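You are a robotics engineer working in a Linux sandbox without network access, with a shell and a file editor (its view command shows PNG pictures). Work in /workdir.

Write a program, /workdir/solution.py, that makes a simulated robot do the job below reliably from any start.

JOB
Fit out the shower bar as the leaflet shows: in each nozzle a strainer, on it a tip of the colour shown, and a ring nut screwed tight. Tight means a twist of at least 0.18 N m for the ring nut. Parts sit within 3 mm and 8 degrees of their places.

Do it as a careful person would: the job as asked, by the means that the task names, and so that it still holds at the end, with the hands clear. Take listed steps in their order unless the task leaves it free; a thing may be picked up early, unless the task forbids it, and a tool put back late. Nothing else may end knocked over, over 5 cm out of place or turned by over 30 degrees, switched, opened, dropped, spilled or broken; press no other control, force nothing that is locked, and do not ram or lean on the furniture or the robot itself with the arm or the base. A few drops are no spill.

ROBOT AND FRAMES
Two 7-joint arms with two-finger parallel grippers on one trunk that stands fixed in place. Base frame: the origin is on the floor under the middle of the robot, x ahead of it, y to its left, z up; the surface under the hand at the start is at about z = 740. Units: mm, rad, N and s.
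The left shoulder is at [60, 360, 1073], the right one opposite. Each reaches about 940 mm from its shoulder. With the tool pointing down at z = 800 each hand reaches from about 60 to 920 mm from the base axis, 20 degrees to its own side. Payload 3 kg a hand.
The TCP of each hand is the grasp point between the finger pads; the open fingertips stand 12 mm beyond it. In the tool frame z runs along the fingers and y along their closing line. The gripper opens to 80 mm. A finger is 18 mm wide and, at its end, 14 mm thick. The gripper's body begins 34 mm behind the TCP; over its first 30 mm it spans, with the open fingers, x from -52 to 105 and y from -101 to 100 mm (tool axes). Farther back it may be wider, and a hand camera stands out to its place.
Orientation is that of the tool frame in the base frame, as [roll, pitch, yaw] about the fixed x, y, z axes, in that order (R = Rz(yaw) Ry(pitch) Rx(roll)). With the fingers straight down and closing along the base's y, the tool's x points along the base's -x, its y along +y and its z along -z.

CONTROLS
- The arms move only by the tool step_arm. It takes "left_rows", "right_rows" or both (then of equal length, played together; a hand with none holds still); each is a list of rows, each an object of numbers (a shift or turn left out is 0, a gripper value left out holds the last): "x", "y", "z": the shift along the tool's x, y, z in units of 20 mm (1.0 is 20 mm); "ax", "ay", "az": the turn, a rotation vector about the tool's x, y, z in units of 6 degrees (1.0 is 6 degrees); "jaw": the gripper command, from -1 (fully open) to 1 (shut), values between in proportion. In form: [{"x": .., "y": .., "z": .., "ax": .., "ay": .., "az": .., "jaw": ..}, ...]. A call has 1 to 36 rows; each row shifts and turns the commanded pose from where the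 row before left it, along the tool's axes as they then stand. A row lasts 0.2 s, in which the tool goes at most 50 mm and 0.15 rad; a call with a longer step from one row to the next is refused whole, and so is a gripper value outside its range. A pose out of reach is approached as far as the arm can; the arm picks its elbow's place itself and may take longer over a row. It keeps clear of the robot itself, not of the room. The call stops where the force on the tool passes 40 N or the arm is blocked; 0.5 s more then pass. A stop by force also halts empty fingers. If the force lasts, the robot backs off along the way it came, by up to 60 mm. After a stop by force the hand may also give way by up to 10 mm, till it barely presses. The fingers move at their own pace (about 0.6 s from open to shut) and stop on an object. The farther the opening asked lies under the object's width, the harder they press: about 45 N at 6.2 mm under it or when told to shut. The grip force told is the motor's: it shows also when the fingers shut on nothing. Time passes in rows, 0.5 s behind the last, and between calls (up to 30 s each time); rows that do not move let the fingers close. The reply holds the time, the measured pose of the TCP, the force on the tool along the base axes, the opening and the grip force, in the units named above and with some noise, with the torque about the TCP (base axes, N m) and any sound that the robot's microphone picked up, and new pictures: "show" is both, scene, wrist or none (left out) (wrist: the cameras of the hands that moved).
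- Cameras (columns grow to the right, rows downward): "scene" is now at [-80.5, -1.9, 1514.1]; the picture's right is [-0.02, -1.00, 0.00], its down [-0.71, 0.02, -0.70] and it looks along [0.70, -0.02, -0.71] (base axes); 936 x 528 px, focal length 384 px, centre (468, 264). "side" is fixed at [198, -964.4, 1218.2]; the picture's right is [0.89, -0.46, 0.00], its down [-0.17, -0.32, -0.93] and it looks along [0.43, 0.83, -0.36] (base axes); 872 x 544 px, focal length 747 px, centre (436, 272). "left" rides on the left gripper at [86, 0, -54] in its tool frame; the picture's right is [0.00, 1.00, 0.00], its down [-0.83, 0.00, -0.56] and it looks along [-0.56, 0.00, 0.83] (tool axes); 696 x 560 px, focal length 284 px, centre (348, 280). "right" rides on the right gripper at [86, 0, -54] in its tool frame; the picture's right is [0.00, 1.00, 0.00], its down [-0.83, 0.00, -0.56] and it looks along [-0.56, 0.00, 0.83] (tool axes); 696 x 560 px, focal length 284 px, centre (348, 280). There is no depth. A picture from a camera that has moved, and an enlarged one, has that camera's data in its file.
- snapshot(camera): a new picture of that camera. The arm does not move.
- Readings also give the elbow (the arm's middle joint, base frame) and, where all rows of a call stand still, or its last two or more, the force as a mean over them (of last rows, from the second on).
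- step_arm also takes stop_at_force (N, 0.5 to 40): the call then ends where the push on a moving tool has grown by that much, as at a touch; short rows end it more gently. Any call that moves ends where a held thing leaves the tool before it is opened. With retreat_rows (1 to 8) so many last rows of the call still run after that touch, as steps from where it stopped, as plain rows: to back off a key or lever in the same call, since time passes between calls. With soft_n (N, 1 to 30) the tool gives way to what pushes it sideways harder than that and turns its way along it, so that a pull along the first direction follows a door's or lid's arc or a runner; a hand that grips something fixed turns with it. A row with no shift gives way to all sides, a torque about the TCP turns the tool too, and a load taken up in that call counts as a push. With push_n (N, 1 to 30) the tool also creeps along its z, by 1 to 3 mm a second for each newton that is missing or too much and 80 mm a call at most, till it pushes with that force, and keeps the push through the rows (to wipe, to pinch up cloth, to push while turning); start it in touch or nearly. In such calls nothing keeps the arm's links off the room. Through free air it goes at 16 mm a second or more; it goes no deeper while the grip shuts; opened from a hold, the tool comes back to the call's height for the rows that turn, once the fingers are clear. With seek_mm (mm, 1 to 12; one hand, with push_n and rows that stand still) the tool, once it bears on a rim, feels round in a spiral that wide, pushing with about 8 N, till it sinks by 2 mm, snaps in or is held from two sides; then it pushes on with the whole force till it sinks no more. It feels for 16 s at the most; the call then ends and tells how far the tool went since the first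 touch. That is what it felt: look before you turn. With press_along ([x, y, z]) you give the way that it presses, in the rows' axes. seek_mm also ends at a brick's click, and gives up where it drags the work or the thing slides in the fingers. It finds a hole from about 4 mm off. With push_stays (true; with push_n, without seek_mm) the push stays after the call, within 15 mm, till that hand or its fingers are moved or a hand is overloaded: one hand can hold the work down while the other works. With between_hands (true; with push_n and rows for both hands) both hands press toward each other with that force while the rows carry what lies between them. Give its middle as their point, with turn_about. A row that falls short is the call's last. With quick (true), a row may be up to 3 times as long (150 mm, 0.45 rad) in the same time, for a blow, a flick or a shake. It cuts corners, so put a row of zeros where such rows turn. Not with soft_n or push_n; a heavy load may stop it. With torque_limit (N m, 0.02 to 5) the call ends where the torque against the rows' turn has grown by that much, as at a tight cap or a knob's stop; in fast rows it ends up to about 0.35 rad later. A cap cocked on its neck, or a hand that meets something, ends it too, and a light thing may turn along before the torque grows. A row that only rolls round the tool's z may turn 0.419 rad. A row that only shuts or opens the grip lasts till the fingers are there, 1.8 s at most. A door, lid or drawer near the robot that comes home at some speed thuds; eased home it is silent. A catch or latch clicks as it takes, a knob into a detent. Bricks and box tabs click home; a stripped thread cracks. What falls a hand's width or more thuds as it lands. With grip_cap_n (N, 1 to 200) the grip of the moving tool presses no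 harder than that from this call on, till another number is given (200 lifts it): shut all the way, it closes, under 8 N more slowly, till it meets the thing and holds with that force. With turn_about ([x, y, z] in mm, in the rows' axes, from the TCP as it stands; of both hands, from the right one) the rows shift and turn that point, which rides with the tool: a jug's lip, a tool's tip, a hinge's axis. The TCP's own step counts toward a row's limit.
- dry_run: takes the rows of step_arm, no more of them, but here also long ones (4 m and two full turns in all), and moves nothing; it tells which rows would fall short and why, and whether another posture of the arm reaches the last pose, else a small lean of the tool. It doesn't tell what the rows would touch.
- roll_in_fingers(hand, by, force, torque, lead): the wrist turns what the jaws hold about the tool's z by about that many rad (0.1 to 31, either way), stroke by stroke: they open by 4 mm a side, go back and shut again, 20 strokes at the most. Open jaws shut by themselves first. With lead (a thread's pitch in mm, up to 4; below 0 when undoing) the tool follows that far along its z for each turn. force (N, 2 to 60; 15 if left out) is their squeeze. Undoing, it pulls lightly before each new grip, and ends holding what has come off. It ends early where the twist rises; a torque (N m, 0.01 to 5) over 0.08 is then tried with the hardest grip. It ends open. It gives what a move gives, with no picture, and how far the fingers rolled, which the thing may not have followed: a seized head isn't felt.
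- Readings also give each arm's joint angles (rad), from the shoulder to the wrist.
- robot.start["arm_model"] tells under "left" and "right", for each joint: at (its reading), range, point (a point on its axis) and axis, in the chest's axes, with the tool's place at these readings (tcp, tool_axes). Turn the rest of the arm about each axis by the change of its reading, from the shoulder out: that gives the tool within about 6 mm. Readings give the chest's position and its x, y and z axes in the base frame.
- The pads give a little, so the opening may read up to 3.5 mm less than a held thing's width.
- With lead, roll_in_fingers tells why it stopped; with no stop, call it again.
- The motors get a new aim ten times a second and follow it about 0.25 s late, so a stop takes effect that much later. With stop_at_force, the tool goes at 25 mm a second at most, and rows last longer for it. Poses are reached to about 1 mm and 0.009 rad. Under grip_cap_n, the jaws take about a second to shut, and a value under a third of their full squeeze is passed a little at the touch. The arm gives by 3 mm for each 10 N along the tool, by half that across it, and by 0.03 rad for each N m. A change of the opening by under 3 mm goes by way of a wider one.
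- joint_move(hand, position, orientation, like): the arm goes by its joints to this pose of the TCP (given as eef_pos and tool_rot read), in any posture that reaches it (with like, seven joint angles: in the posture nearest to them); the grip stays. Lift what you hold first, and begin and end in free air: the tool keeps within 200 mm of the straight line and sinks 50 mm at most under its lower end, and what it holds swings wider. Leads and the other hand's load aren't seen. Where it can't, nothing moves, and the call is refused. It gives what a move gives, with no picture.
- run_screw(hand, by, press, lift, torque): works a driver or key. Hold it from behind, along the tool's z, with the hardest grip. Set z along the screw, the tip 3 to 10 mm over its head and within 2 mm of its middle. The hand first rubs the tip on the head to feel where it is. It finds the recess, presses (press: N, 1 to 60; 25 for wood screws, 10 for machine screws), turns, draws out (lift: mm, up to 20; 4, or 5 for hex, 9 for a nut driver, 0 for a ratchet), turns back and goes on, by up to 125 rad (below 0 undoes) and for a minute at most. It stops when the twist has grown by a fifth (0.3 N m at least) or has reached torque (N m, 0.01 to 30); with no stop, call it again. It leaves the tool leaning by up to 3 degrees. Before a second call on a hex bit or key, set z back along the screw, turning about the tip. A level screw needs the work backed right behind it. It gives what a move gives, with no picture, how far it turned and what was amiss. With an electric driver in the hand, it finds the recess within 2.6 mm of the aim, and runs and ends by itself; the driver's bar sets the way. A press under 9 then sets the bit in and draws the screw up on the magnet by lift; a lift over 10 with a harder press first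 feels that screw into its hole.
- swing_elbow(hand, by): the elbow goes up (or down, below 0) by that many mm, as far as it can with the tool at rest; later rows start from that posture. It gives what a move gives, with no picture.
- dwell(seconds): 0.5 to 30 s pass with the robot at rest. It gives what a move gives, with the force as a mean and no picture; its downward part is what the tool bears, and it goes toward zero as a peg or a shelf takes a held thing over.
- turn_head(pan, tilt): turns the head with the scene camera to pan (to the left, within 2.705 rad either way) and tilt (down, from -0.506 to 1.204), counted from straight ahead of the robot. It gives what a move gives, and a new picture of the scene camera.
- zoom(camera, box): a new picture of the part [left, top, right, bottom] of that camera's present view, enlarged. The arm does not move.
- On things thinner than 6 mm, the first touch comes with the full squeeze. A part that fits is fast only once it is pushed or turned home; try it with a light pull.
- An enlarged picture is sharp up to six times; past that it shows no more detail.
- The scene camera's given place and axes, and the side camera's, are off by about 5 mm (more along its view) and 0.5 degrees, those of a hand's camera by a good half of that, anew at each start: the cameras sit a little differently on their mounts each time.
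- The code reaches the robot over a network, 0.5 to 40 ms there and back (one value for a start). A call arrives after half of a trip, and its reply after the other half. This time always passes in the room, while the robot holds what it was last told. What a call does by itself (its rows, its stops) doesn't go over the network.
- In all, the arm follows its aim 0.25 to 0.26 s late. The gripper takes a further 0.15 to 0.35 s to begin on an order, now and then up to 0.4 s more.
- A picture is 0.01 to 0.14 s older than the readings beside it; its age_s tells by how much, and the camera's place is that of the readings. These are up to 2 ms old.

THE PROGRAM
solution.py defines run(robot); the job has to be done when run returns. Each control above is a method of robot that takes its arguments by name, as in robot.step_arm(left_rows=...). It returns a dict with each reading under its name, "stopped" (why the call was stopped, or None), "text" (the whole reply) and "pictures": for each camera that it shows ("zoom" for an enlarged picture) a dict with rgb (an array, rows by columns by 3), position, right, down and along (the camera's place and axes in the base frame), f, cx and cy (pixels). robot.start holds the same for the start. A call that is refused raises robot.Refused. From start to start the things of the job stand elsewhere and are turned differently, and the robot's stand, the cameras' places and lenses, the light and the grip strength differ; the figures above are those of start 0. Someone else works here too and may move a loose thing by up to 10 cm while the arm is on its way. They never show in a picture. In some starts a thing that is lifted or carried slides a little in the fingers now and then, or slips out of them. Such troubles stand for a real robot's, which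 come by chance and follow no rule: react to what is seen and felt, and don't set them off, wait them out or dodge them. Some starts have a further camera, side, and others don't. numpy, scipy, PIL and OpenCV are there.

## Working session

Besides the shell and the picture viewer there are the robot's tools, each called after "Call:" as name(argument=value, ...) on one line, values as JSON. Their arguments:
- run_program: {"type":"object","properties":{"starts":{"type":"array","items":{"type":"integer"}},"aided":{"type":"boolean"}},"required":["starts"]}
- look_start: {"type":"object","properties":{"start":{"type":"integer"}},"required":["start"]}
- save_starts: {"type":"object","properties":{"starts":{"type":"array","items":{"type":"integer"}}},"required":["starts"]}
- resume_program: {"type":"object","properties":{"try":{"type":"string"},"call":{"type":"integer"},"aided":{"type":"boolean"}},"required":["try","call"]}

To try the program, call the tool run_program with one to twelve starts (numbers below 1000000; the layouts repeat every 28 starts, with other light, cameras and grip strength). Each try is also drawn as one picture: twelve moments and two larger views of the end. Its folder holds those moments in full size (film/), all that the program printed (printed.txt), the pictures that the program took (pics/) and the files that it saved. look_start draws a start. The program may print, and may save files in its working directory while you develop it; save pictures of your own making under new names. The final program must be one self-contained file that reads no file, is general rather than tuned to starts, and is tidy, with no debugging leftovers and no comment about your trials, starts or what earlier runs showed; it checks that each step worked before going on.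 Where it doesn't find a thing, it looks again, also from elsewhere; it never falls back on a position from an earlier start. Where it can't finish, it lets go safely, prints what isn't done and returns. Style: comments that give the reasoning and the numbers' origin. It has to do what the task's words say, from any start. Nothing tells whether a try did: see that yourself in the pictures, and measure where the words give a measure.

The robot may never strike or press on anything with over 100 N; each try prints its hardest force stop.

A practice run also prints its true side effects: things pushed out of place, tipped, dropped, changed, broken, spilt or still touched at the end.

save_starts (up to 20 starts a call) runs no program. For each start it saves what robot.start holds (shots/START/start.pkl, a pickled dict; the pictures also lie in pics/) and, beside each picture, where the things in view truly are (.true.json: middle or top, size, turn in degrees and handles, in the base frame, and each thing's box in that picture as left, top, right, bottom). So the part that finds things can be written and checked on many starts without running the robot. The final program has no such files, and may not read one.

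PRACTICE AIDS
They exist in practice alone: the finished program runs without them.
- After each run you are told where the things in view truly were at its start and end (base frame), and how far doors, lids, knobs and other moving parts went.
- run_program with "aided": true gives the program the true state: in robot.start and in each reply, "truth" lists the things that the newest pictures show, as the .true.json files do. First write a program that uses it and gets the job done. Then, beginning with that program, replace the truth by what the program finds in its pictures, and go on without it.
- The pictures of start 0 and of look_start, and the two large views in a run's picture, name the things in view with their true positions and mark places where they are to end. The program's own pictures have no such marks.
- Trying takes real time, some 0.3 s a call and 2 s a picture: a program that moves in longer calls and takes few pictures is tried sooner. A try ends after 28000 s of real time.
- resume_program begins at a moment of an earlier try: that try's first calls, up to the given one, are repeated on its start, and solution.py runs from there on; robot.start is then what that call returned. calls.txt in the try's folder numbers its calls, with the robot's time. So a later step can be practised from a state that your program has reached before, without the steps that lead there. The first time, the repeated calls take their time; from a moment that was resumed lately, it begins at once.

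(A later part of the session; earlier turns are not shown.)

Call:
run_program(starts=[1,29,57,28], aided=true)

```text
start 1: the program ran to its end; ended at 426 s after 306 calls; force stops 0; side effects: none; picture: runs/020_start1/film.png
truly, at the start (base frame, mm): nozzle strainer middle [718.0, 113.0, 758.0], turned -118.0 degrees; nozzle tip middle [628.0, -276.0, 751.0], turned -133.0 degrees; nozzle strainer middle [607.0, -137.0, 758.0], turned 107.0 degrees; nozzle tip middle [559.0, -74.0, 751.0], turned -8.0 degrees; nozzle strainer middle [646.0, -69.0, 758.0], turned -49.0 degrees; nozzle tip middle [681.0, -159.0, 751.0], turned 88.0 degrees; nozzle strainer middle [787.0, 129.0, 758.0], turned 69.0 degrees; nozzle tip middle [645.0, -576.0, 751.0], turned -178.0 degrees; nozzle strainer middle [706.0, -25.0, 758.0], turned 113.0 degrees; nozzle tip middle [716.0, -393.0, 751.0], turned 121.0 degrees; ring nut middle [601.0, -476.0, 753.0], turned 9.0 degrees; ring nut middle [692.0, -258.0, 753.0], turned 96.0 degrees; ring nut middle [664.0, -470.0, 753.0], turned 56.0 degrees; ring nut middle [508.0, -376.0, 753.0], turned 30.0 degrees; ring nut middle [801.0, -388.0, 753.0], turned 165.0 degrees; strainer holder middle [660.0, 115.0, 747.0], turned -90.0 degrees
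truly, at the end (base frame, mm): nozzle strainer middle [718.0, 113.0, 758.0], turned -118.0 degrees; nozzle tip middle [770.0, -50.0, 828.0], turned -128.0 degrees; nozzle strainer middle [771.0, -190.0, 804.0], turned 104.0 degrees; nozzle tip middle [559.0, -74.0, 751.0], turned -8.0 degrees; nozzle strainer middle [770.0, -50.0, 804.0], turned -50.0 degrees; nozzle tip middle [681.0, -159.0, 751.0], turned 88.0 degrees; nozzle strainer middle [787.0, 129.0, 758.0], turned 69.0 degrees; nozzle tip middle [645.0, -576.0, 751.0], turned -178.0 degrees; nozzle strainer middle [706.0, -25.0, 758.0], turned 113.0 degrees; nozzle tip middle [771.0, -190.0, 828.0], turned 134.0 degrees; ring nut middle [770.0, -50.0, 812.0], turned 70.0 degrees; ring nut middle [692.0, -258.0, 753.0], turned 96.0 degrees; ring nut middle [770.0, -190.0, 812.0], turned 87.0 degrees; ring nut middle [508.0, -376.0, 753.0], turned 30.0 degrees; ring nut middle [801.0, -388.0, 753.0], turned 165.0 degrees; strainer holder middle [660.0, 115.0, 747.0], turned -90.0 degrees
382 Stopping: enough
421 degrees to free 15 10 twists 0.37 0.36
426 The shower bar is fitted out.

start 29: the program ran to its end; ended at 421 s after 294 calls; force stops 0; side effects: none; picture: runs/020_start29/film.png
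truly, at the start (base frame, mm): nozzle strainer middle [718.0, 113.0, 758.0], turned -118.0 degrees; nozzle tip middle [628.0, -276.0, 751.0], turned -133.0 degrees; nozzle strainer middle [607.0, -137.0, 758.0], turned 107.0 degrees; nozzle tip middle [559.0, -74.0, 751.0], turned -8.0 degrees; nozzle strainer middle [646.0, -70.0, 758.0], turned -49.0 degrees; nozzle tip middle [681.0, -159.0, 751.0], turned 88.0 degrees; nozzle strainer middle [787.0, 128.0, 758.0], turned 68.0 degrees; nozzle tip middle [645.0, -576.0, 751.0], turned -178.0 degrees; nozzle strainer middle [706.0, -25.0, 758.0], turned 113.0 degrees; nozzle tip middle [716.0, -393.0, 751.0], turned 121.0 degrees; ring nut middle [601.0, -476.0, 753.0], turned 9.0 degrees; ring nut middle [692.0, -258.0, 753.0], turned 96.0 degrees; ring nut middle [664.0, -470.0, 753.0], turned 56.0 degrees; ring nut middle [507.0, -376.0, 753.0], turned 30.0 degrees; ring nut middle [801.0, -388.0, 753.0], turned 165.0 degrees; strainer holder middle [660.0, 115.0, 747.0], turned -90.0 degrees
truly, at the end (base frame, mm): nozzle strainer middle [718.0, 113.0, 758.0], turned -118.0 degrees; nozzle tip middle [769.0, -50.0, 828.0], turned -116.0 degrees; nozzle strainer middle [770.0, -190.0, 804.0], turned 109.0 degrees; nozzle tip middle [559.0, -74.0, 751.0], turned -8.0 degrees; nozzle strainer middle [769.0, -50.0, 804.0], turned -48.0 degrees; nozzle tip middle [681.0, -159.0, 751.0], turned 88.0 degrees; nozzle strainer middle [787.0, 128.0, 758.0], turned 68.0 degrees; nozzle tip middle [645.0, -576.0, 751.0], turned -178.0 degrees; nozzle strainer middle [706.0, -25.0, 758.0], turned 113.0 degrees; nozzle tip middle [770.0, -189.0, 828.0], turned 135.0 degrees; ring nut middle [770.0, -50.0, 812.0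], turned 55.0 degrees; ring nut middle [692.0, -258.0, 753.0], turned 96.0 degrees; ring nut middle [770.0, -190.0, 812.0], turned 89.0 degrees; ring nut middle [507.0, -376.0, 753.0], turned 30.0 degrees; ring nut middle [801.0, -388.0, 753.0], turned 165.0 degrees; strainer holder middle [660.0, 115.0, 747.0], turned -90.0 degrees
370 Stopping: enough
415 degrees to free 14 12 twists 0.38 0.34
421 The shower bar is fitted out.

start 57: the program ran to its end; ended at 474 s after 356 calls; force stops 0; side effects: none; picture: runs/020_start57/film.png
truly, at the start (base frame, mm): nozzle strainer middle [718.0, 113.0, 758.0], turned -118.0 degrees; nozzle tip middle [628.0, -276.0, 751.0], turned -133.0 degrees; nozzle strainer middle [607.0, -137.0, 758.0], turned 107.0 degrees; nozzle tip middle [559.0, -74.0, 751.0], turned -8.0 degrees; nozzle strainer middle [646.0, -69.0, 758.0], turned -49.0 degrees; nozzle tip middle [681.0, -159.0, 751.0], turned 88.0 degrees; nozzle strainer middle [787.0, 129.0, 758.0], turned 69.0 degrees; nozzle tip middle [645.0, -576.0, 751.0], turned -178.0 degrees; nozzle strainer middle [706.0, -25.0, 758.0], turned 113.0 degrees; nozzle tip middle [716.0, -393.0, 751.0], turned 121.0 degrees; ring nut middle [601.0, -476.0, 753.0], turned 9.0 degrees; ring nut middle [692.0, -258.0, 753.0], turned 96.0 degrees; ring nut middle [664.0, -470.0, 753.0], turned 56.0 degrees; ring nut middle [508.0, -376.0, 753.0], turned 30.0 degrees; ring nut middle [801.0, -388.0, 753.0], turned 165.0 degrees; strainer holder middle [660.0, 115.0, 747.0], turned -90.0 degrees
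truly, at the end (base frame, mm): nozzle strainer middle [718.0, 113.0, 758.0], turned -118.0 degrees; nozzle tip middle [770.0, -50.0, 828.0], turned -120.0 degrees; nozzle strainer middle [771.0, -190.0, 804.0], turned 109.0 degrees; nozzle tip middle [559.0, -74.0, 751.0], turned -8.0 degrees; nozzle strainer middle [770.0, -50.0, 804.0], turned -51.0 degrees; nozzle tip middle [681.0, -159.0, 751.0], turned 88.0 degrees; nozzle strainer middle [787.0, 129.0, 758.0], turned 69.0 degrees; nozzle tip middle [645.0, -576.0, 751.0], turned -178.0 degrees; nozzle strainer middle [706.0, -25.0, 758.0], turned 113.0 degrees; nozzle tip middle [771.0, -190.0, 828.0], turned 131.0 degrees; ring nut middle [770.0, -50.0, 812.0], turned 62.0 degrees; ring nut middle [692.0, -258.0, 753.0], turned 96.0 degrees; ring nut middle [770.0, -190.0, 812.0], turned 91.0 degrees; ring nut middle [508.0, -376.0, 753.0], turned 30.0 degrees; ring nut middle [801.0, -388.0, 753.0], turned 165.0 degrees; strainer holder middle [660.0, 115.0, 747.0], turned -90.0 degrees
419 Stopping: enough
470 degrees to free 18 20 twists 0.34 0.32
474 The shower bar is fitted out.

start 28: the program ran to its end; ended at 505 s after 369 calls; force stops 0; side effects: none; picture: runs/020_start28/film.png
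truly, at the start (base frame, mm): nozzle strainer middle [534.0, 267.0, 758.0], turned 77.0 degrees; nozzle tip middle [669.0, -251.0, 751.0], turned 43.0 degrees; nozzle strainer middle [805.0, 192.0, 758.0], turned 105.0 degrees; nozzle tip middle [822.0, -215.0, 751.0], turned 76.0 degrees; nozzle strainer middle [721.0, 179.0, 758.0], turned 11.0 degrees; nozzle tip middle [561.0, -183.0, 751.0], turned 93.0 degrees; nozzle strainer middle [632.0, -23.0, 758.0], turned -17.0 degrees; nozzle tip middle [583.0, -389.0, 751.0], turned -26.0 degrees; nozzle strainer middle [555.0, -9.0, 758.0], turned -176.0 degrees; nozzle tip middle [612.0, -130.0, 751.0], turned 180.0 degrees; ring nut middle [745.0, -536.0, 753.0], turned 43.0 degrees; ring nut middle [505.0, -113.0, 753.0], turned -178.0 degrees; ring nut middle [694.0, -93.0, 753.0], turned 174.0 degrees; ring nut middle [750.0, -319.0, 753.0], turned 160.0 degrees; ring nut middle [662.0, -372.0, 753.0], turned -31.0 degrees; strainer holder middle [660.0, 165.0, 747.0], turned -90.0 degrees
truly, at the end (base frame, mm): nozzle strainer middle [534.0, 267.0, 758.0], turned 77.0 degrees; nozzle tip middle [771.0, -139.0, 828.0], turned 42.0 degrees; nozzle strainer middle [805.0, 192.0, 758.0], turned 105.0 degrees; nozzle strainer middle [721.0, 179.0, 758.0], turned 11.0 degrees; nozzle tip middle [561.0, -183.0, 751.0], turned 93.0 degrees; nozzle strainer middle [770.0, 0.0, 804.0], turned -18.0 degrees; nozzle tip middle [583.0, -389.0, 751.0], turned -26.0 degrees; nozzle strainer middle [771.0, -140.0, 804.0], turned 169.0 degrees; nozzle tip middle [770.0, 0.0, 828.0], turned -167.0 degrees; ring nut middle [745.0, -536.0, 753.0], turned 43.0 degrees; ring nut middle [770.0, 0.0, 812.0], turned -163.0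 degrees; ring nut middle [694.0, -93.0, 753.0], turned 174.0 degrees; ring nut middle [750.0, -319.0, 753.0], turned 160.0 degrees; ring nut middle [770.0, -140.0, 812.0], turned -3.0 degrees; strainer holder middle [660.0, 165.0, 747.0], turned -90.0 degrees
442 Stopping: enough
496 degrees to free 8 12 twists 0.56 0.34
505 The shower bar is fitted out.
```

```bash
cd /workdir && grep -E "TWISTS|NUTYAW|BREAK" runs/020_start*/log.txt | cut -c1-900
```

```text
runs/020_start1/log.txt: 182.1    NUTYAW (50.2,) 86 > 86 hand 15
runs/020_start1/log.txt: 196.9   NUTYAW (0, 15) 86 > 86 hand 199
runs/020_start1/log.txt: 205.5   NUTYAW (47,) 166 > 166 hand -81
runs/020_start1/log.txt: 216.3   NUTYAW (0, 15) 166 > 166 hand 198
runs/020_start1/log.txt: 225.3   NUTYAW (47,) -113 > -113 hand -82
runs/020_start1/log.txt: 237.6   NUTYAW (0, 15) -113 > -113 hand 199
runs/020_start1/log.txt: 244.4   NUTYAW (47,) 84 > 84 hand 32
runs/020_start1/log.txt: 247.4   NUTYAW (0, 35) 84 > 84 hand 32
runs/020_start1/log.txt: 263.0   TWISTS g 22.6 83:0.09 81:0.10 79:0.14 78:0.12 78:0.10 78:0.11 77:0.17 76:0.27 74:0.32 73:0.33 71:0.30 69:0.37 68:0.45 66:0.62
runs/020_start1/log.txt: 264.4   NUTYAW (47,) 66 > 66 hand 4
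runs/020_start1/log.txt: 299.4    NUTYAW (49.7,) 55 > 55 hand 30
runs/020_start1/log.txt: 314.1   NUTYAW (0, 15) 55 > 55 hand 209
runs/020_start1/log.txt: 323.1   NUTYAW (47,) 139 > 138 hand -72
runs/020_start1/log.txt: 334.7   NUTYAW (0, 15) 138 > 138 hand 209
runs/020_start1/log.txt: 343.5   NUTYAW (47,) -142 > -142 hand -71
runs/020_start1/log.txt: 355.4   NUTYAW (0, 15) -142 > -142 hand 209
runs/020_start1/log.txt: 361.4   NUTYAW (47,) 59 > 59 hand 48
runs/020_start1/log.txt: 364.2   NUTYAW (0, 35) 59 > 59 hand 48
runs/020_start1/log.txt: 378.7   TWISTS g 23.3 57:0.27 55:0.22 54:0.36 54:0.31 54:0.28 55:0.25 55:0.19 55:0.25 55:0.21 55:0.01 55:0.01 54:0.51 54:0.50
runs/020_start1/log.txt: 380.3   NUTYAW (47,) 54 > 55 hand 21
runs/020_start1/log.txt: 390.9  NUTYAW (0, 200) 66 > 66 hand -82
runs/020_start1/log.txt: 399.8  BREAK 1 free after 15 deg 2:0.39 5:0.26 8:0.17 10:0.22 13:0.14 15:0.07 18:0.02 21:0.05
runs/020_start1/log.txt: 401.6  NUTYAW (47,) 87 > 87 hand -61
runs/020_start1/log.txt: 409.5  NUTYAW (0, 200) 55 > 55 hand -72
runs/020_start1/log.txt: 418.4  BREAK 3 free after 10 deg 0:0.11 0:0.08 2:0.13 4:0.22 7:0.26 10:-0.02 12:0.01 15:0.02
runs/020_start1/log.txt: 419.9  NUTYAW (47,) 70 > 70 hand -51
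runs/020_start28/log.txt: 203.4    NUTYAW (49.3,) -16 > -16 hand 15
runs/020_start28/log.txt: 218.7   NUTYAW (0, 15) -16 > -16 hand 202
runs/020_start28/log.txt: 227.3   NUTYAW (47,) 64 > 64 hand -78
runs/020_start28/log.txt: 239.6   NUTYAW (0, 15) 64 > 64 hand 202
runs/020_start28/log.txt: 248.8   NUTYAW (47,) 144 > 143 hand -78
runs/020_start28/log.txt: 260.8   NUTYAW (0, 15) 143 > 143 hand 203
runs/020_start28/log.txt: 266.5   NUTYAW (47,) -12 > -12 hand 48
runs/020_start28/log.txt: 270.1   NUTYAW (0, 35) -12 > -12 hand 49
runs/020_start28/log.txt: 273.4   TWISTS g 31.2 -13:0.06 -15:0.25 -16:0.68
runs/020_start28/log.txt: 274.9   NUTYAW (47,) -16 > -16 hand 42
runs/020_start28/log.txt: 283.4   NUTYAW (0, 15) -16 > -16 hand 202
runs/020_start28/log.txt: 285.4   NUTYAW (47,) -13 > -13 hand 198
runs/020_start28/log.txt: 289.5   NUTYAW (0, 35) -13 > -13 hand 198
runs/020_start28/log.txt: 292.8   TWISTS g 31.4 -14:0.20 -16:0.25 -16:0.70
runs/020_start28/log.txt: 294.2   NUTYAW (47,) -16 > -16 hand 192
runs/020_start28/log.txt: 297.2   NUTYAW (0, 15) -16 > -16 hand 202
runs/020_start28/log.txt: 299.1   NUTYAW (47,) -11 > -11 hand 201
runs/020_start28/log.txt: 301.8   NUTYAW (0, 35) -11 > -11 hand 201
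runs/020_start28/log.txt: 310.7   TWISTS g 32.7 -12:0.25 -14:0.24 -16:0.24 -16:0.64 -16:0.56 -16:0.71
runs/020_start28/log.txt: 312.9   NUTYAW (47,) -16 > -16 hand 189
runs/020_start28/log.txt: 356.6    NUTYAW (50.2,) -162 > -161 hand -30
runs/020_start28/log.txt: 370.8   NUTYAW (0, 15) -161 > -161 hand 68
runs/020_start28/log.txt: 379.2   NUTYAW (47,) -81 > -80 hand -212
runs/020_start28/log.txt: 392.6   NUTYAW (0, 15) -80 > -80 hand 68
runs/020_start28/log.txt: 401.6   NUTYAW (47,) -1 > -1 hand -212
runs/020_start28/log.txt: 414.7   NUTYAW (0, 15) -1 > -1 hand 68
runs/020_start28/log.txt: 421.1   NUTYAW (47,) -164 > -164 hand -97
runs/020_start28/log.txt: 424.7   NUTYAW (0, 35) -164 > -164 hand -97
runs/020_start28/log.txt: 439.2   TWISTS g 28.0 -166:0.04 -168:0.11 -169:0.14 -170:0.18 -170:0.11 -170:0.20 -172:0.28 -174:0.32 -175:0.26 -177:0.34 -178:0.45 -180:0.30 179:0.53
runs/020_start28/log.txt: 440.5   NUTYAW (47,) 179 > 179 hand -123
runs/020_start28/log.txt: 456.6  NUTYAW (0, 200) -16 > -16 hand -78
runs/020_start28/log.txt: 462.2  BREAK 1 free after 8 deg 2:0.27 5:0.23 8:-0.01 10:-0.05 12:0.01
runs/020_start28/log.txt: 463.6  NUTYAW (47,) -4 > -3 hand -65
runs/020_start28/log.txt: 485.4  NUTYAW (0, 200) 179 > 179 hand -212
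runs/020_start28/log.txt: 493.1  BREAK 3 free after 12 deg 1:0.30 4:0.29 7:0.25 10:0.27 12:0.05 15:-0.01 17:-0.03
runs/020_start28/log.txt: 494.6  NUTYAW (47,) -164 > -163 hand -194
runs/020_start29/log.txt: 181.1    NUTYAW (50.3,) 86 > 86 hand 15
runs/020_start29/log.txt: 194.2   NUTYAW (0, 15) 86 > 86 hand 199
runs/020_start29/log.txt: 204.6   NUTYAW (47,) 166 > 166 hand -82
runs/020_start29/log.txt: 216.9   NUTYAW (0, 15) 166 > 166 hand 198
runs/020_start29/log.txt: 225.5   NUTYAW (47,) -113 > -113 hand -81
runs/020_start29/log.txt: 236.4   NUTYAW (0, 15) -113 > -113 hand 199
runs/020_start29/log.txt: 242.4   NUTYAW (47,) 83 > 83 hand 33
runs/020_start29/log.txt: 247.6   NUTYAW (0, 35) 83 > 83 hand 33
runs/020_start29/log.txt: 262.1   TWISTS g 17.5 81:0.06 79:0.16 77:0.10 77:0.17 76:0.12 76:0.14 76:0.04 76:0.06 75:0.25 74:0.14 72:0.38 71:0.44 69:0.52
runs/020_start29/log.txt: 263.6   NUTYAW (47,) 69 > 69 hand 7
runs/020_start29/log.txt: 293.6    NUTYAW (49.8,) 55 > 55 hand 30
runs/020_start29/log.txt: 308.0   NUTYAW (0, 15) 55 > 55 hand 208
runs/020_start29/log.txt: 319.3   NUTYAW (47,) 136 > 136 hand -71
runs/020_start29/log.txt: 331.6   NUTYAW (0, 15) 136 > 136 hand 209
runs/020_start29/log.txt: 342.1   NUTYAW (47,) -143 > -143 hand -71
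runs/020_start29/log.txt: 353.1   NUTYAW (0, 15) -143 > -143 hand 208
runs/020_start29/log.txt: 359.2   NUTYAW (47,) 45 > 45 hand 41
runs/020_start29/log.txt: 361.6   NUTYAW (0, 35) 45 > 45 hand 41
runs/020_start29/log.txt: 367.1   TWISTS g 19.9 44:0.13 42:0.27 40:0.35 39:0.46 38:0.34
runs/020_start29/log.txt: 368.6   NUTYAW (47,) 38 > 38 hand 31
runs/020_start29/log.txt: 379.0  NUTYAW (0, 200) 69 > 69 hand -81
runs/020_start29/log.txt: 387.9  BREAK 1 free after 14 deg 1:0.31 4:0.17 6:0.19 9:0.13 12:0.09 14:0.02 17:0.03 20:0.03
runs/020_start29/log.txt: 389.0  NUTYAW (47,) 89 > 89 hand -61
runs/020_start29/log.txt: 396.8  NUTYAW (0, 200) 38 > 38 hand -71
runs/020_start29/log.txt: 412.5  BREAK 3 free after 12 deg 0:0.18 1:0.28 2:0.22 2:0.14 3:0.18 3:0.14 4:0.12 4:0.09 4:0.14 7:0.12 9:0.08 12:0.07 14:-0.00 17:0.04
runs/020_start29/log.txt: 413.6  NUTYAW (47,) 55 > 55 hand -35
runs/020_start57/log.txt: 199.2    NUTYAW (50.2,) 86 > 86 hand 15
runs/020_start57/log.txt: 213.6   NUTYAW (0, 15) 86 > 86 hand 198
runs/020_start57/log.txt: 222.5   NUTYAW (47,) 166 > 166 hand -82
runs/020_start57/log.txt: 236.7   NUTYAW (0, 15) 166 > 166 hand 198
runs/020_start57/log.txt: 246.8   NUTYAW (47,) -112 > -112 hand -82
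runs/020_start57/log.txt: 258.7   NUTYAW (0, 15) -112 > -112 hand 198
runs/020_start57/log.txt: 264.8   NUTYAW (47,) 86 > 86 hand 31
runs/020_start57/log.txt: 268.7   NUTYAW (0, 35) 86 > 86 hand 31
runs/020_start57/log.txt: 283.1   TWISTS g 20.9 85:0.07 85:0.09 84:0.07 83:0.08 81:0.17 79:0.13 77:0.16 75:0.23 74:0.26 72:0.22 71:0.34 69:0.42 68:0.38
runs/020_start57/log.txt: 284.7   NUTYAW (47,) 68 > 68 hand 6
runs/020_start57/log.txt: 316.9    NUTYAW (49.4,) 56 > 56 hand 30
runs/020_start57/log.txt: 329.8   NUTYAW (0, 15) 56 > 56 hand 209
runs/020_start57/log.txt: 338.4   NUTYAW (47,) 138 > 138 hand -71
runs/020_start57/log.txt: 351.1   NUTYAW (0, 15) 138 > 138 hand 209
runs/020_start57/log.txt: 360.2   NUTYAW (47,) -142 > -142 hand -71
runs/020_start57/log.txt: 372.5   NUTYAW (0, 15) -142 > -142 hand 208
runs/020_start57/log.txt: 378.7   NUTYAW (47,) 52 > 52 hand 38
runs/020_start57/log.txt: 381.7   NUTYAW (0, 35) 52 > 52 hand 38
runs/020_start57/log.txt: 415.7   TWISTS g 18.9 51:0.06 49:0.10 47:0.16 45:0.20 44:0.28 43:0.23 43:0.22 42:0.19 42:0.18 42:0.18 42:0.12 42:-0.02 42:0.21 41:0.28 40:0.37 39:0.41 39:0.30 38:0.31 38:0.21 37:0.12 37:0.29 37:0.20 37:0.32 36:0.20 36:0.18 36:0.01 36:0.14 36:0.07 36:-0.02 36:0.08
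runs/020_start57/log.txt: 417.9   NUTYAW (47,) 36 > 36 hand -22
runs/020_start57/log.txt: 427.7  NUTYAW (0, 200) 68 > 68 hand -82
runs/020_start57/log.txt: 437.6  BREAK 1 free after 18 deg 1:0.35 4:0.16 7:0.10 9:0.14 12:0.06 15:0.08 18:0.03 20:0.06 23:0.02
runs/020_start57/log.txt: 439.1  NUTYAW (47,) 91 > 91 hand -58
runs/020_start57/log.txt: 448.5  NUTYAW (0, 200) 36 > 36 hand -71
runs/020_start57/log.txt: 467.4  BREAK 3 free after 20 deg 1:0.20 1:0.14 1:0.20 2:0.16 2:0.16 2:0.12 2:0.12 2:0.12 5:0.28 7:0.27 10:0.19 12:0.05 15:0.08 18:0.11 20:0.02 23:0.01 26:-0.02
runs/020_start57/log.txt: 468.6  NUTYAW (47,) 62 > 62 hand -28
```

```bash
cd /workdir && wc -l src/*.py exp/*.py && cat src/70_job.py
```

```text
    66 src/10_base.py
   111 src/15_parts.py
   239 src/20_vision.py
   286 src/30_arm.py
   236 src/40_bench.py
   193 src/50_moves.py
   269 src/60_plan.py
   452 src/70_job.py
   126 exp/dev.py
    30 exp/drop.py
    60 exp/e1.py
    24 exp/e2.py
    30 exp/e3.py
    63 exp/e4.py
    43 exp/e5.py
    13 exp/e6.py
    37 exp/e7.py
    12 exp/e8.py
    26 exp/torq.py
    35 exp/x.py
  2351 total


# ---------------------------------------------------------------------------------------------
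# The job
# ---------------------------------------------------------------------------------------------

# The leaflet's steps 2 to 6: which parts go on which nozzles, and as which layer.
LEAFLET = [('green', (0, 1, 2, 3, 4), 0), ('red', (0, 4), 1), ('yellow', (1, 3), 1), ('blue', (2,), 1),
           ('black', (0, 1, 2, 3, 4), 2)]
NAME = {'green': 'strainer', 'red': 'red tip', 'yellow': 'yellow tip', 'blue': 'blue tip', 'black': 'ring nut'}
SEEN = 0.3                               # edge support: right poses give 0.4 and more, wrong ones under 0.2
EXAMINED = 0.2                           # mm of doubt left after a close look from two sides
SQUEEZE = 20                             # N: firm, and the pads do not yet tip a part over their edge
# Stopped no higher than this over its seat, a part is past the edge of what it goes into or onto.
ENTERED = {STRAINER: 14.0, TIP: 3.2, NUT: 2.6}
PUSH = 8.0                               # N: enough for a chamfer to draw the hand a mm aside
THREAD_PITCH = 2.0
# N m. Twists are read to about 0.1 while the pads bear on the nut's ribs, so the third highest
# reading counts, and the aim is well over the 0.18 that the job asks for.
TWIST_AIM, TWIST_ENOUGH, TWIST_LIMIT = 0.33, 0.24, 0.65


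class Job:

    def __init__(self, robot):
        self.robot = robot
        self.crew = Crew(robot)
        self.bench = self.crew.bench
        self.planner = Planner(self.crew)
        self.twists = {}                 # for each nut that is screwed home, the twist that it has borne
        self.held = self.carrier = None   # the part in the fingers (tool frame), and the arm that has it
        self.last_at = np.array([600.0, 0.0, BENCH_Z])       # where to look first for a missing part

    # --- what is left to do ---

    def open_nozzles(self, colour):
        return [i for c, nozzles, layer in LEAFLET if c == colour for i in nozzles if len(self.bench.stacks[i]) <= layer]

    def missing(self):
        return [colour for colour in SHAPE
                if sum(p.colour == colour for p in self.bench.loose) < len(self.open_nozzles(colour))]

    def left_to_do(self):
        return ([f'no {NAME[colour]} on nozzle {i + 1}' for colour in SHAPE for i in self.open_nozzles(colour)]
                + [f'nut {i + 1} is not tight' for i, stack in enumerate(self.bench.stacks)
                   if len(stack) == 3 and self.twists.get(i, 0) < TWIST_ENOUGH])

    def run(self):
        try:
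            self.crew.get_bearings()
            # A smooth run takes about 25 steps.
            for _ in range(90):
                if len(self.twists) == 5:
                    break
                try:
                    self.step()
                except Trouble as trouble:
                    print(trouble)
                    self.free_hands()
        except (Trouble, GiveUp, self.robot.Refused) as reason:
            print('Stopping:', reason)
        self.stand_back()
        print('Not done (nozzles from the right): ' + ', '.join(self.left_to_do()) if self.left_to_do()
              else 'The shower bar is fitted out.')

    def step(self):
        for index, stack in enumerate(self.bench.stacks):
            if len(stack) == 3 and index not in self.twists:
                return self.screw(index)
        if self.missing():
            self.search()
        awkward = [part for part in self.bench.loose if self.is_awkward(part)]
        for part in awkward:             # every mm counts there
            if part.doubt > 1:
                return self.examine(part)
        move = self.next_move(awkward)
        if self.fetch(move):
            self.put_down() if move.nozzle is None else self.fit(move)

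    def is_awkward(self, part):
        """Has it fallen, or will no plain grip do for it once the nozzles are filled?"""
        nozzles = [self.bench.nozzle(i).foot for i in range(5)]
        fitted = [Block(at, 0, (0, 0), NOZZLE_Z + height, radius) for at in nozzles for height, radius in ((31, 9), (21, 19))]
        return part.tilt > STANDING or not self.planner.can_pick(part, self.bench.fixed_blocks() + fitted)

    def next_move(self, awkward):
        # Awkward parts are brought into the open first, while the bar is still low.
        for part in awkward:
            move = self.planner.relay(part)
            if move.arm:
                return move
        # Like parts go to the nozzles in their order from right to left, which spares hand-overs.
        colour = next(colour for colour, _, _ in LEAFLET if self.open_nozzles(colour))
        nozzles = self.open_nozzles(colour)
        parts = sorted((p for p in self.bench.loose if p.colour == colour), key=lambda p: p.doubt)[:len(nozzles)]
        parts.sort(key=lambda p: p.foot[1])
        moves = [self.planner.direct(part, index) for part, index in zip(parts, nozzles)]
        best = min(moves, key=lambda move: move.cost + 0.5 * self.crew.is_parked(move.arm))
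        if best.cost > 8:
            # Going by way of the bench helps only a part that is not yet standing free.
            best = min([best] + [self.planner.relay(p) for p in parts if p not in awkward and not self.stands_free(p)],
                       key=lambda move: move.cost)
        if best.arm:
            return best
        # Perhaps a neighbour is in the way.
        for part in self.bench.loose:
            if any(0 < length(part.middle - other.middle) < 70 for other in parts):
                move = self.planner.relay(part)
                if move.arm:
                    return move
        raise GiveUp(f'no hand can get at a {NAME[colour]}')

    def stands_free(self, part):
        blocks = self.bench.blocks([part])
        return part.tilt < STANDING and all(
            self.planner.pick(arm, part, 0.0, blocks)[0] < 1 and self.planner.pick(arm, part, -21 * DEG, blocks)[0] < 4
            for arm in self.crew.arms)

    # --- finding parts ---

    def search(self):
        """Look over the bench, from near the last trouble outwards, till no part is missing:
        first facing the bar, then along it from either side."""
        self.bench.ghosts.clear()
        points = [self.bench.bar.point(x, y) for x in (-330, -170, -10) for y in (-450, -150, 150, 450)]
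        points = [at_height(self.last_at, BENCH_Z)] + sorted(points, key=lambda point: length(point - self.last_at))
        for turned in (0, 80, -80):
            for point in points:
                arm = self.crew.nearest_arm(point)
                if self.crew.hover(arm, point, 260, turned * DEG):
                    self.bench.update(arm.look())
                if not self.missing():
                    return
        raise GiveUp('nowhere to be seen: ' + ', '.join(NAME[colour] for colour in self.missing()))

    def examine(self, part):
        """Look closely from two sides at a part that is not as expected, and note how it lies."""
        arm = self.crew.nearest_arm(part.foot)
        for sides in ((-45, 45), (-100, 0), (0, 100)):
            views, patches = [], []
            for turned in sides:
                self.crew.hover(arm, part.core, 100, turned * DEG, -7 * DEG)
                view = arm.look(part.core, 48)
                scale, expected = view.camera.scale(part.core), view.camera.project(part.core)
                found = [(length(pixels_of(patch).mean(0) - expected) / scale, patch)
                         for patch in view.patches(part.colour, self.bench.blind(view, part.colour))
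                         if patch.sum() > (0.8 * part.shape.radius * scale) ** 2]
                views.append(view)
                patches += [min(found, key=lambda entry: entry[0])[1]] if found else []
            fits = [fit_part(views, part, (3, 3, 3, 0.1, 0.1, 0.1), 5)]
            fits += [any_pose(views, patches, part.colour)] if len(patches) == 2 else []
            seen, support = max(fits, key=lambda fit: fit[1])
            if support > SEEN - 0.03:
                part.take_pose(seen)
                part.doubt = EXAMINED
                self.bench.loose = [p for p in self.bench.loose
                                    if p.colour != part.colour or length(p.core - part.core) > 14]
                if not self.accept(part):
                    self.bench.loose.append(part)
                return
            if not patches:
                break
        self.bench.loose.remove(part)
        self.bench.ghosts.append(part)

    def accept(self, part):
        """Count the part as fitted if it sits where one like it belongs, however it got there.
        The limits are a little inside the 3 mm and 8 degrees that the job allows."""
        index = self.bench.nozzle_under(part)
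        if index is None or (part.colour, len(self.bench.stacks[index])) not in [
                (colour, layer) for colour, nozzles, layer in LEAFLET if index in nozzles]:
            return False
        seat = self.bench.nozzle(index).foot + SEAT[part.shape] * UP
        if length(part.foot - seat) > 2.8 or part.tilt > 6 * DEG:
            return False
        self.bench.stacks[index].append(Part(part.colour, at_height(part.foot, seat[2]), UP))
        return True

    # --- handling parts ---

    def fetch(self, move):
        """Pick the part up. Returns False if it is not as the plan took it to be."""
        arm, part, skin = move.arm, move.part, hand_skin(move.opening)
        self.last_at, planned = part.foot, part.copy()

        def follow_part():
            """The planned grip, shifted to where the part is now, if it can still be had."""
            pose = move.pick.shifted((part.middle - planned.middle) * LEVEL)
            gap, was = (clearance(p, skin, self.bench.blocks([part])) for p in (pose, move.pick))
            free = gap > min(SAFE_GAP, was) - 1 and arm.spare_reach(pose) > 0.5
            return pose if free and part.axis @ planned.axis > 0.98 else None

        # Someone may have moved it, or set another part beside it: a wide look from above first.
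        self.reach(arm, self.crew.lifted(move.pick, skin), move.pick, opening=move.opening)
        self.bench.update(arm.look())
        if part not in self.bench.loose or not follow_part():
            return False
        self.reach(arm, follow_part().shifted(40 * UP), move.pick, straight=True)
        view = arm.look(part.middle, 32)
        seen, support = fit_part([view], part, (4, 4, 0.15, 0.005, 0.005, 0.2), 6)
        if part.shape is NUT and part.tilt < STANDING:       # upside down, it has the same outline
            flipped = Part(part.colour, seen.foot + NUT.height * seen.axis, -seen.axis)
            support *= support > fit_part([view], flipped, (1, 1, 0.15, 0, 0, 0), 2)[1]
        # From this pose the bar may hide the part; then what was seen from elsewhere has to do.
        if part.doubt > EXAMINED or (support > SEEN and length(seen.middle - part.middle) > 1.5):
            if support < SEEN:
                self.examine(part)
                return False
            part.take_pose(seen)
        pick = follow_part()
        if not pick:
            return False

        self.reach(arm, pick.shifted(30 * UP), move.pick, straight=True)
        arm.settle(pick.shifted(30 * UP))
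        # After a touch near the end of the way, the pads may still have enough of the part.
        if not arm.slide(-30 * UP, 4, stop_at_force=5):
            arm.settle(pick)
        if purchase(part, arm.pose) > 1:
            arm.grip(0, SQUEEZE)

        def leave_it(reason):
            part.doubt = 5.0
            self.planner.failed.append((arm, pick))
            arm.grip(move.opening)
            return Trouble(f'the {NAME[part.colour]} {reason}')

        if not 10 < arm.opening < opening_for(part, pick.yaw, 1.3):
            raise leave_it('is not between the fingers')
        # While the part still rests on the bench its height is known, so one picture tells just
        # how it sits in the fingers.
        view = arm.look(part.middle, 32)
        seen, support = fit_part([view], part, (1.5, 1.5, 0.15, 0.02, 0.02, 0.15), 3)
        way_out = self.bench.way_out(part)
        if (way_out.any() and arm.slide(way_out + UP, 2, stop_at_force=12)) or arm.slide(20 * UP, 5, stop_at_force=12):
            raise leave_it('does not come up')
        self.held, self.carrier = in_hand(seen if support > SEEN else part, view.hand_tcp, view.hand_axes), arm
        self.bench.loose.remove(part)
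        return True

    def reach(self, arm, pose, plan, straight=False, **options):
        """Go to a pose of a plan. A plan is given up after one knock, or two poses not reached."""
        try:
            self.crew.check(arm, pose, arm.follow([pose], 25)) if straight else self.crew.travel(arm, pose, **options)
        except Trouble:
            stop = arm.reply['stopped']
            self.planner.failed += [(arm, plan)] * (2 if is_knock(stop) else 0 if stop else 1)
            raise

    def carry(self, pose, plan):
        skin = np.concatenate([hand_skin(round(self.carrier.opening)), self.held.hoops(self.held.shape.section, 12)])
        self.reach(self.carrier, pose, plan, skin=skin)

    def check_grip(self, view):
        """Bring the held part's pose up to date. If it slips, it sinks or pivots between the pads.
        Returns False if the picture does not show it about where it was."""
        hand = turn(self.carrier.pose.yaw * UP)
        seen, support = fit_part([view], held_at(self.held, view.hand_tcp, view.hand_axes),
                                 (0.3, 0.3, 2.5, 0.01, 0.06, 0), 6, hand, view.hand_tcp - 5 * UP)
        if support > SEEN:
            self.held = in_hand(seen, view.hand_tcp, view.hand_axes)
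        return support > SEEN

    def let_go(self):
        """Open and rise straight off the part. Returns it as it was left."""
        arm = self.carrier
        part = held_at(self.held, arm.tcp, arm.axes)
        self.held = None
        arm.grip(arm.opening + 14)
        arm.slide(40 * UP, 10)
        return part

    def put_down(self):
        """Stand the held part on a free spot, or lay it there."""
        arm = self.carrier
        for final in (False, True):      # planned anew after a look at how it hangs now
            spots = self.planner.free_spots(arm.tcp) if not final else [spot]
            put = self.planner.set_down(arm, self.held, arm.pose, spots, self.bench.blocks())[1]
            if put is None:
                raise GiveUp('no room to put a part down')
            spot = at_height(put.carry(self.held.middle), BENCH_Z)
            if not final or abs(put.yaw - arm.pose.yaw) + abs(put.lean - arm.pose.lean) > 8 * DEG:
                self.carry(put.shifted(25 * UP), put)
            if not final:
                self.check_grip(arm.look(held_at(self.held, arm.tcp, arm.axes).middle, 32))
        self.reach(arm, put.shifted(25 * UP), put, straight=True)
        arm.settle(put.shifted(25 * UP))
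        if not arm.slide(-18 * UP, 3, stop_at_force=4):
            arm.slide(-8 * UP, 1, stop_at_force=2.5)
        part = self.let_go()
        if part.tilt < RIGHTS_ITSELF[part.shape] + 5 * DEG:
            part = Part(part.colour, at_height(part.foot, BENCH_Z), UP)
        part.doubt = 5.0
        self.last_at = part.foot
        self.bench.loose.append(part)

    def fit(self, move):
        """Put the held part on its nozzle, and see that it sits."""
        arm, index, shape = move.arm, move.nozzle, move.part.shape
        nozzle, stack = self.bench.nozzle(index), self.bench.stacks[index]
        below = stack[-1] if stack else nozzle
        mouth = below.foot[2] + below.shape.height           # where the part's foot first can touch
        seat = NOZZLE_Z + SEAT[shape]

        def over(point, z):
            """The pose that holds the part upright with its foot there."""
            pose = Pose(np.zeros(3), move.put.yaw, righting_lean(self.held))
            return pose.shifted(at_height(point, z) - pose.carry(self.held.foot))

        self.carry(over(below.foot, mouth + 30), move.put)
        # The arm strays by about as much as a tip has play, so a second go at the same aim often
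        # does it; then the aim is varied, most of all along the line of sight.
        for ahead, aside in ((0, 0), (0, 0), (1, 0), (-1, 0), (0, 0.8), (0, -0.8), (2, 0), (-2, 0)):
            view = arm.look(at_height(below.foot, mouth + 22), 44)
            if not self.check_grip(view) or abs(righting_lean(self.held) - move.put.lean) > 8 * DEG:
                raise Trouble(f'the {NAME[move.part.colour]} is no longer in the fingers as it was')
            seen, support = fit_part([view], below, (1, 1, 0.1, 0.01, 0.01, 0), 3, above=showing(below))
            if support < SEEN - 0.05 and stack:
                self.bench.loose.append(stack.pop())
                raise Trouble(f'the {NAME[below.colour]} on nozzle {index + 1} is out of its place')
            target = seen.foot + seen.axis * seen.shape.height if support > SEEN - 0.05 else below.foot
            if shape is NUT:             # it has to pass over both, and can push the tip along
                target = (target + nozzle.foot) / 2
            # Held part and target come from one picture; only their difference is used.
            target = target + arm.tcp - view.hand_tcp + turn(move.put.yaw * UP) @ [ahead, aside, 0]
            self.reach(arm, over(target, mouth + 3), move.put, straight=True)
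            arm.settle(over(target, mouth + 3))
            depth = arm.tcp[2] - over(target, seat + RELEASE[shape]).tcp[2]
            stop = arm.slide(-depth * UP, 1, stop_at_force=PUSH)
            if arm.opening < 10:
                raise Trouble(f'the {NAME[move.part.colour]} has dropped')
            if not stop or arm.tcp[2] < over(target, seat + ENTERED[shape]).tcp[2]:
                break
            self.reach(arm, over(target, mouth + 30), move.put, straight=True)
        else:
            raise Trouble(f'the {NAME[move.part.colour]} does not go onto nozzle {index + 1}')

        self.let_go()
        part = Part(move.part.colour, at_height(target, seat), UP)
        self.last_at = part.foot
        seen, support = fit_part([arm.look(part.middle, 32)], part, (0.7, 0.7, 0.7, 0.03, 0.03, 0), 5, above=showing(part))
        if not (support > SEEN and self.accept(seen)):
            self.bench.loose.append(part)
            self.examine(part)

    def screw(self, index):
        """Run the nut down with a light grip, tighten it with a firm one, and see that it is home."""
        stack, home = self.bench.stacks[index], Part('black', self.bench.nozzle(index).foot + NUT_TIGHT * UP, UP)
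        nut, plan = stack[2], self.planner.strokes(index)
        if plan is None:
            raise GiveUp(f'no hand can turn nut {index + 1}')
        arm, start, stroke = plan

        def round_nut(yaw):
            return Pose(start.tcp + (nut.foot[2] - home.foot[2]) * UP, yaw, start.lean)

        def height_after(angle):
            return np.clip(nut.foot[2] + THREAD_PITCH * angle / (2 * math.pi), home.foot[2], NOZZLE_Z + SEAT[NUT])

        def take_hold(yaw, squeeze):
            self.crew.check(arm, round_nut(yaw), arm.follow([round_nut(yaw)], 6))
            arm.settle(round_nut(yaw))
            arm.grip(0, squeeze)
            if not 30 < arm.opening < 40:
                raise Trouble(f'the fingers do not find nut {index + 1}')

        def turn_nut(yaw, angle, squeeze, torque):
            """One stroke that follows the thread. Returns whether the torque ended it."""
            take_hold(yaw, squeeze)
            stop = arm.twist(angle, sink=nut.foot[2] - height_after(angle), torque_limit=torque)
            nut.foot[2] = height_after(arm.pose.yaw - yaw)
            arm.grip(SCREW_OPENING)
            return 'torque' in (stop or '')

        def tighten():
            """Turn on in steps of 2 degrees, each good for 0.045 N m if the pads do not creep.
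            They do between two ribs, so the stroke is long enough to meet two of those."""
            angle, twists = min(stroke, 60 * DEG), [0.0, 0.0]
            take_hold(np.clip(arm.pose.yaw, start.yaw - stroke + angle, start.yaw), 35)
            for count in range(round(angle / (2 * DEG))):
                stop = arm.twist(-2 * DEG, pace=0.012)
                twists = sorted(twists + [arm.moment[2]])
                runs_free = count > 8 and twists[-1] < 0.15
                if stop or runs_free or twists[-3] > TWIST_AIM or twists[-1] > TWIST_LIMIT:
                    break
            arm.grip(SCREW_OPENING)
            return twists[-3]

        def lower_hand():
            self.reach(arm, start.shifted(35 * UP), start, opening=SCREW_OPENING)
            self.crew.check(arm, round_nut(start.yaw), arm.follow([round_nut(start.yaw)], 6, stop_at_force=8))

        lower_hand()
        # Running free the nut takes about 0.02 N m. At 15 N the pads slip at about 0.3 N m, so
        # running into the stop at speed does no harm. Two turns should do; three and a half may.
        twist = 0.0
        for strokes_left in range(math.ceil(7 * math.pi / stroke), -1, -1):
            if turn_nut(start.yaw, -stroke, 15, 0.14) or not strokes_left:
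                twist = max(twist, tighten())
                if twist > TWIST_ENOUGH:
                    break
        arm.slide(40 * UP, 10)
        seen, support = fit_part([arm.look(home.middle, 32)], home, (0.3, 0.3, 3, 0.03, 0.03, 0), 6)
        nut.foot[2] = seen.foot[2] if support > SEEN else nut.foot[2]
        if twist > 0.15 and nut.foot[2] < home.foot[2] + 1.8:
            stack[2], self.twists[index] = home, twist
            return
        # Cocked, or never caught by the thread: undo it, to be lifted off and put on anew.
        lower_hand()
        for _ in range(math.ceil(5 * math.pi / stroke)):
            turn_nut(start.yaw - stroke, stroke, 35, 0.7)
        arm.slide(40 * UP, 10)
        self.bench.loose.append(stack.pop())
        raise Trouble(f'nut {index + 1} did not screw home')

    # --- when something has gone wrong ---

    def free_hands(self):
        """Put down what is still held, and give what has fallen time to come to rest."""
        for _ in range(3):
            if self.held:
                self.carrier.note(self.robot.dwell(seconds=1.5))
                if self.carrier.opening < 10:
                    self.held, self.last_at = None, self.carrier.tcp
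                    self.robot.dwell(seconds=2.0)
            if not self.held:
                break
            try:
                self.put_down()
            except Trouble as trouble:
                print(trouble)
        if self.held:
            raise GiveUp('a part cannot be put down')
        for arm in self.crew.arms:
            if arm.opening < 40 and arm.reply[arm.side + '_grip_force'] > 3:
                arm.grip(arm.opening + 14)

    def stand_back(self):
        for action in (self.free_hands, *(lambda arm=arm: self.crew.park(arm) for arm in self.crew.arms)):
            try:
                action()
            except (Trouble, GiveUp, self.robot.Refused) as reason:
                print('While standing back:', reason)


def showing(part):
    """From what height a fitted part shows: a strainer's basket is down in the nozzle."""
    return 20.0 if part.shape is STRAINER else -1.0


def run(robot):
    Job(robot).run()
```

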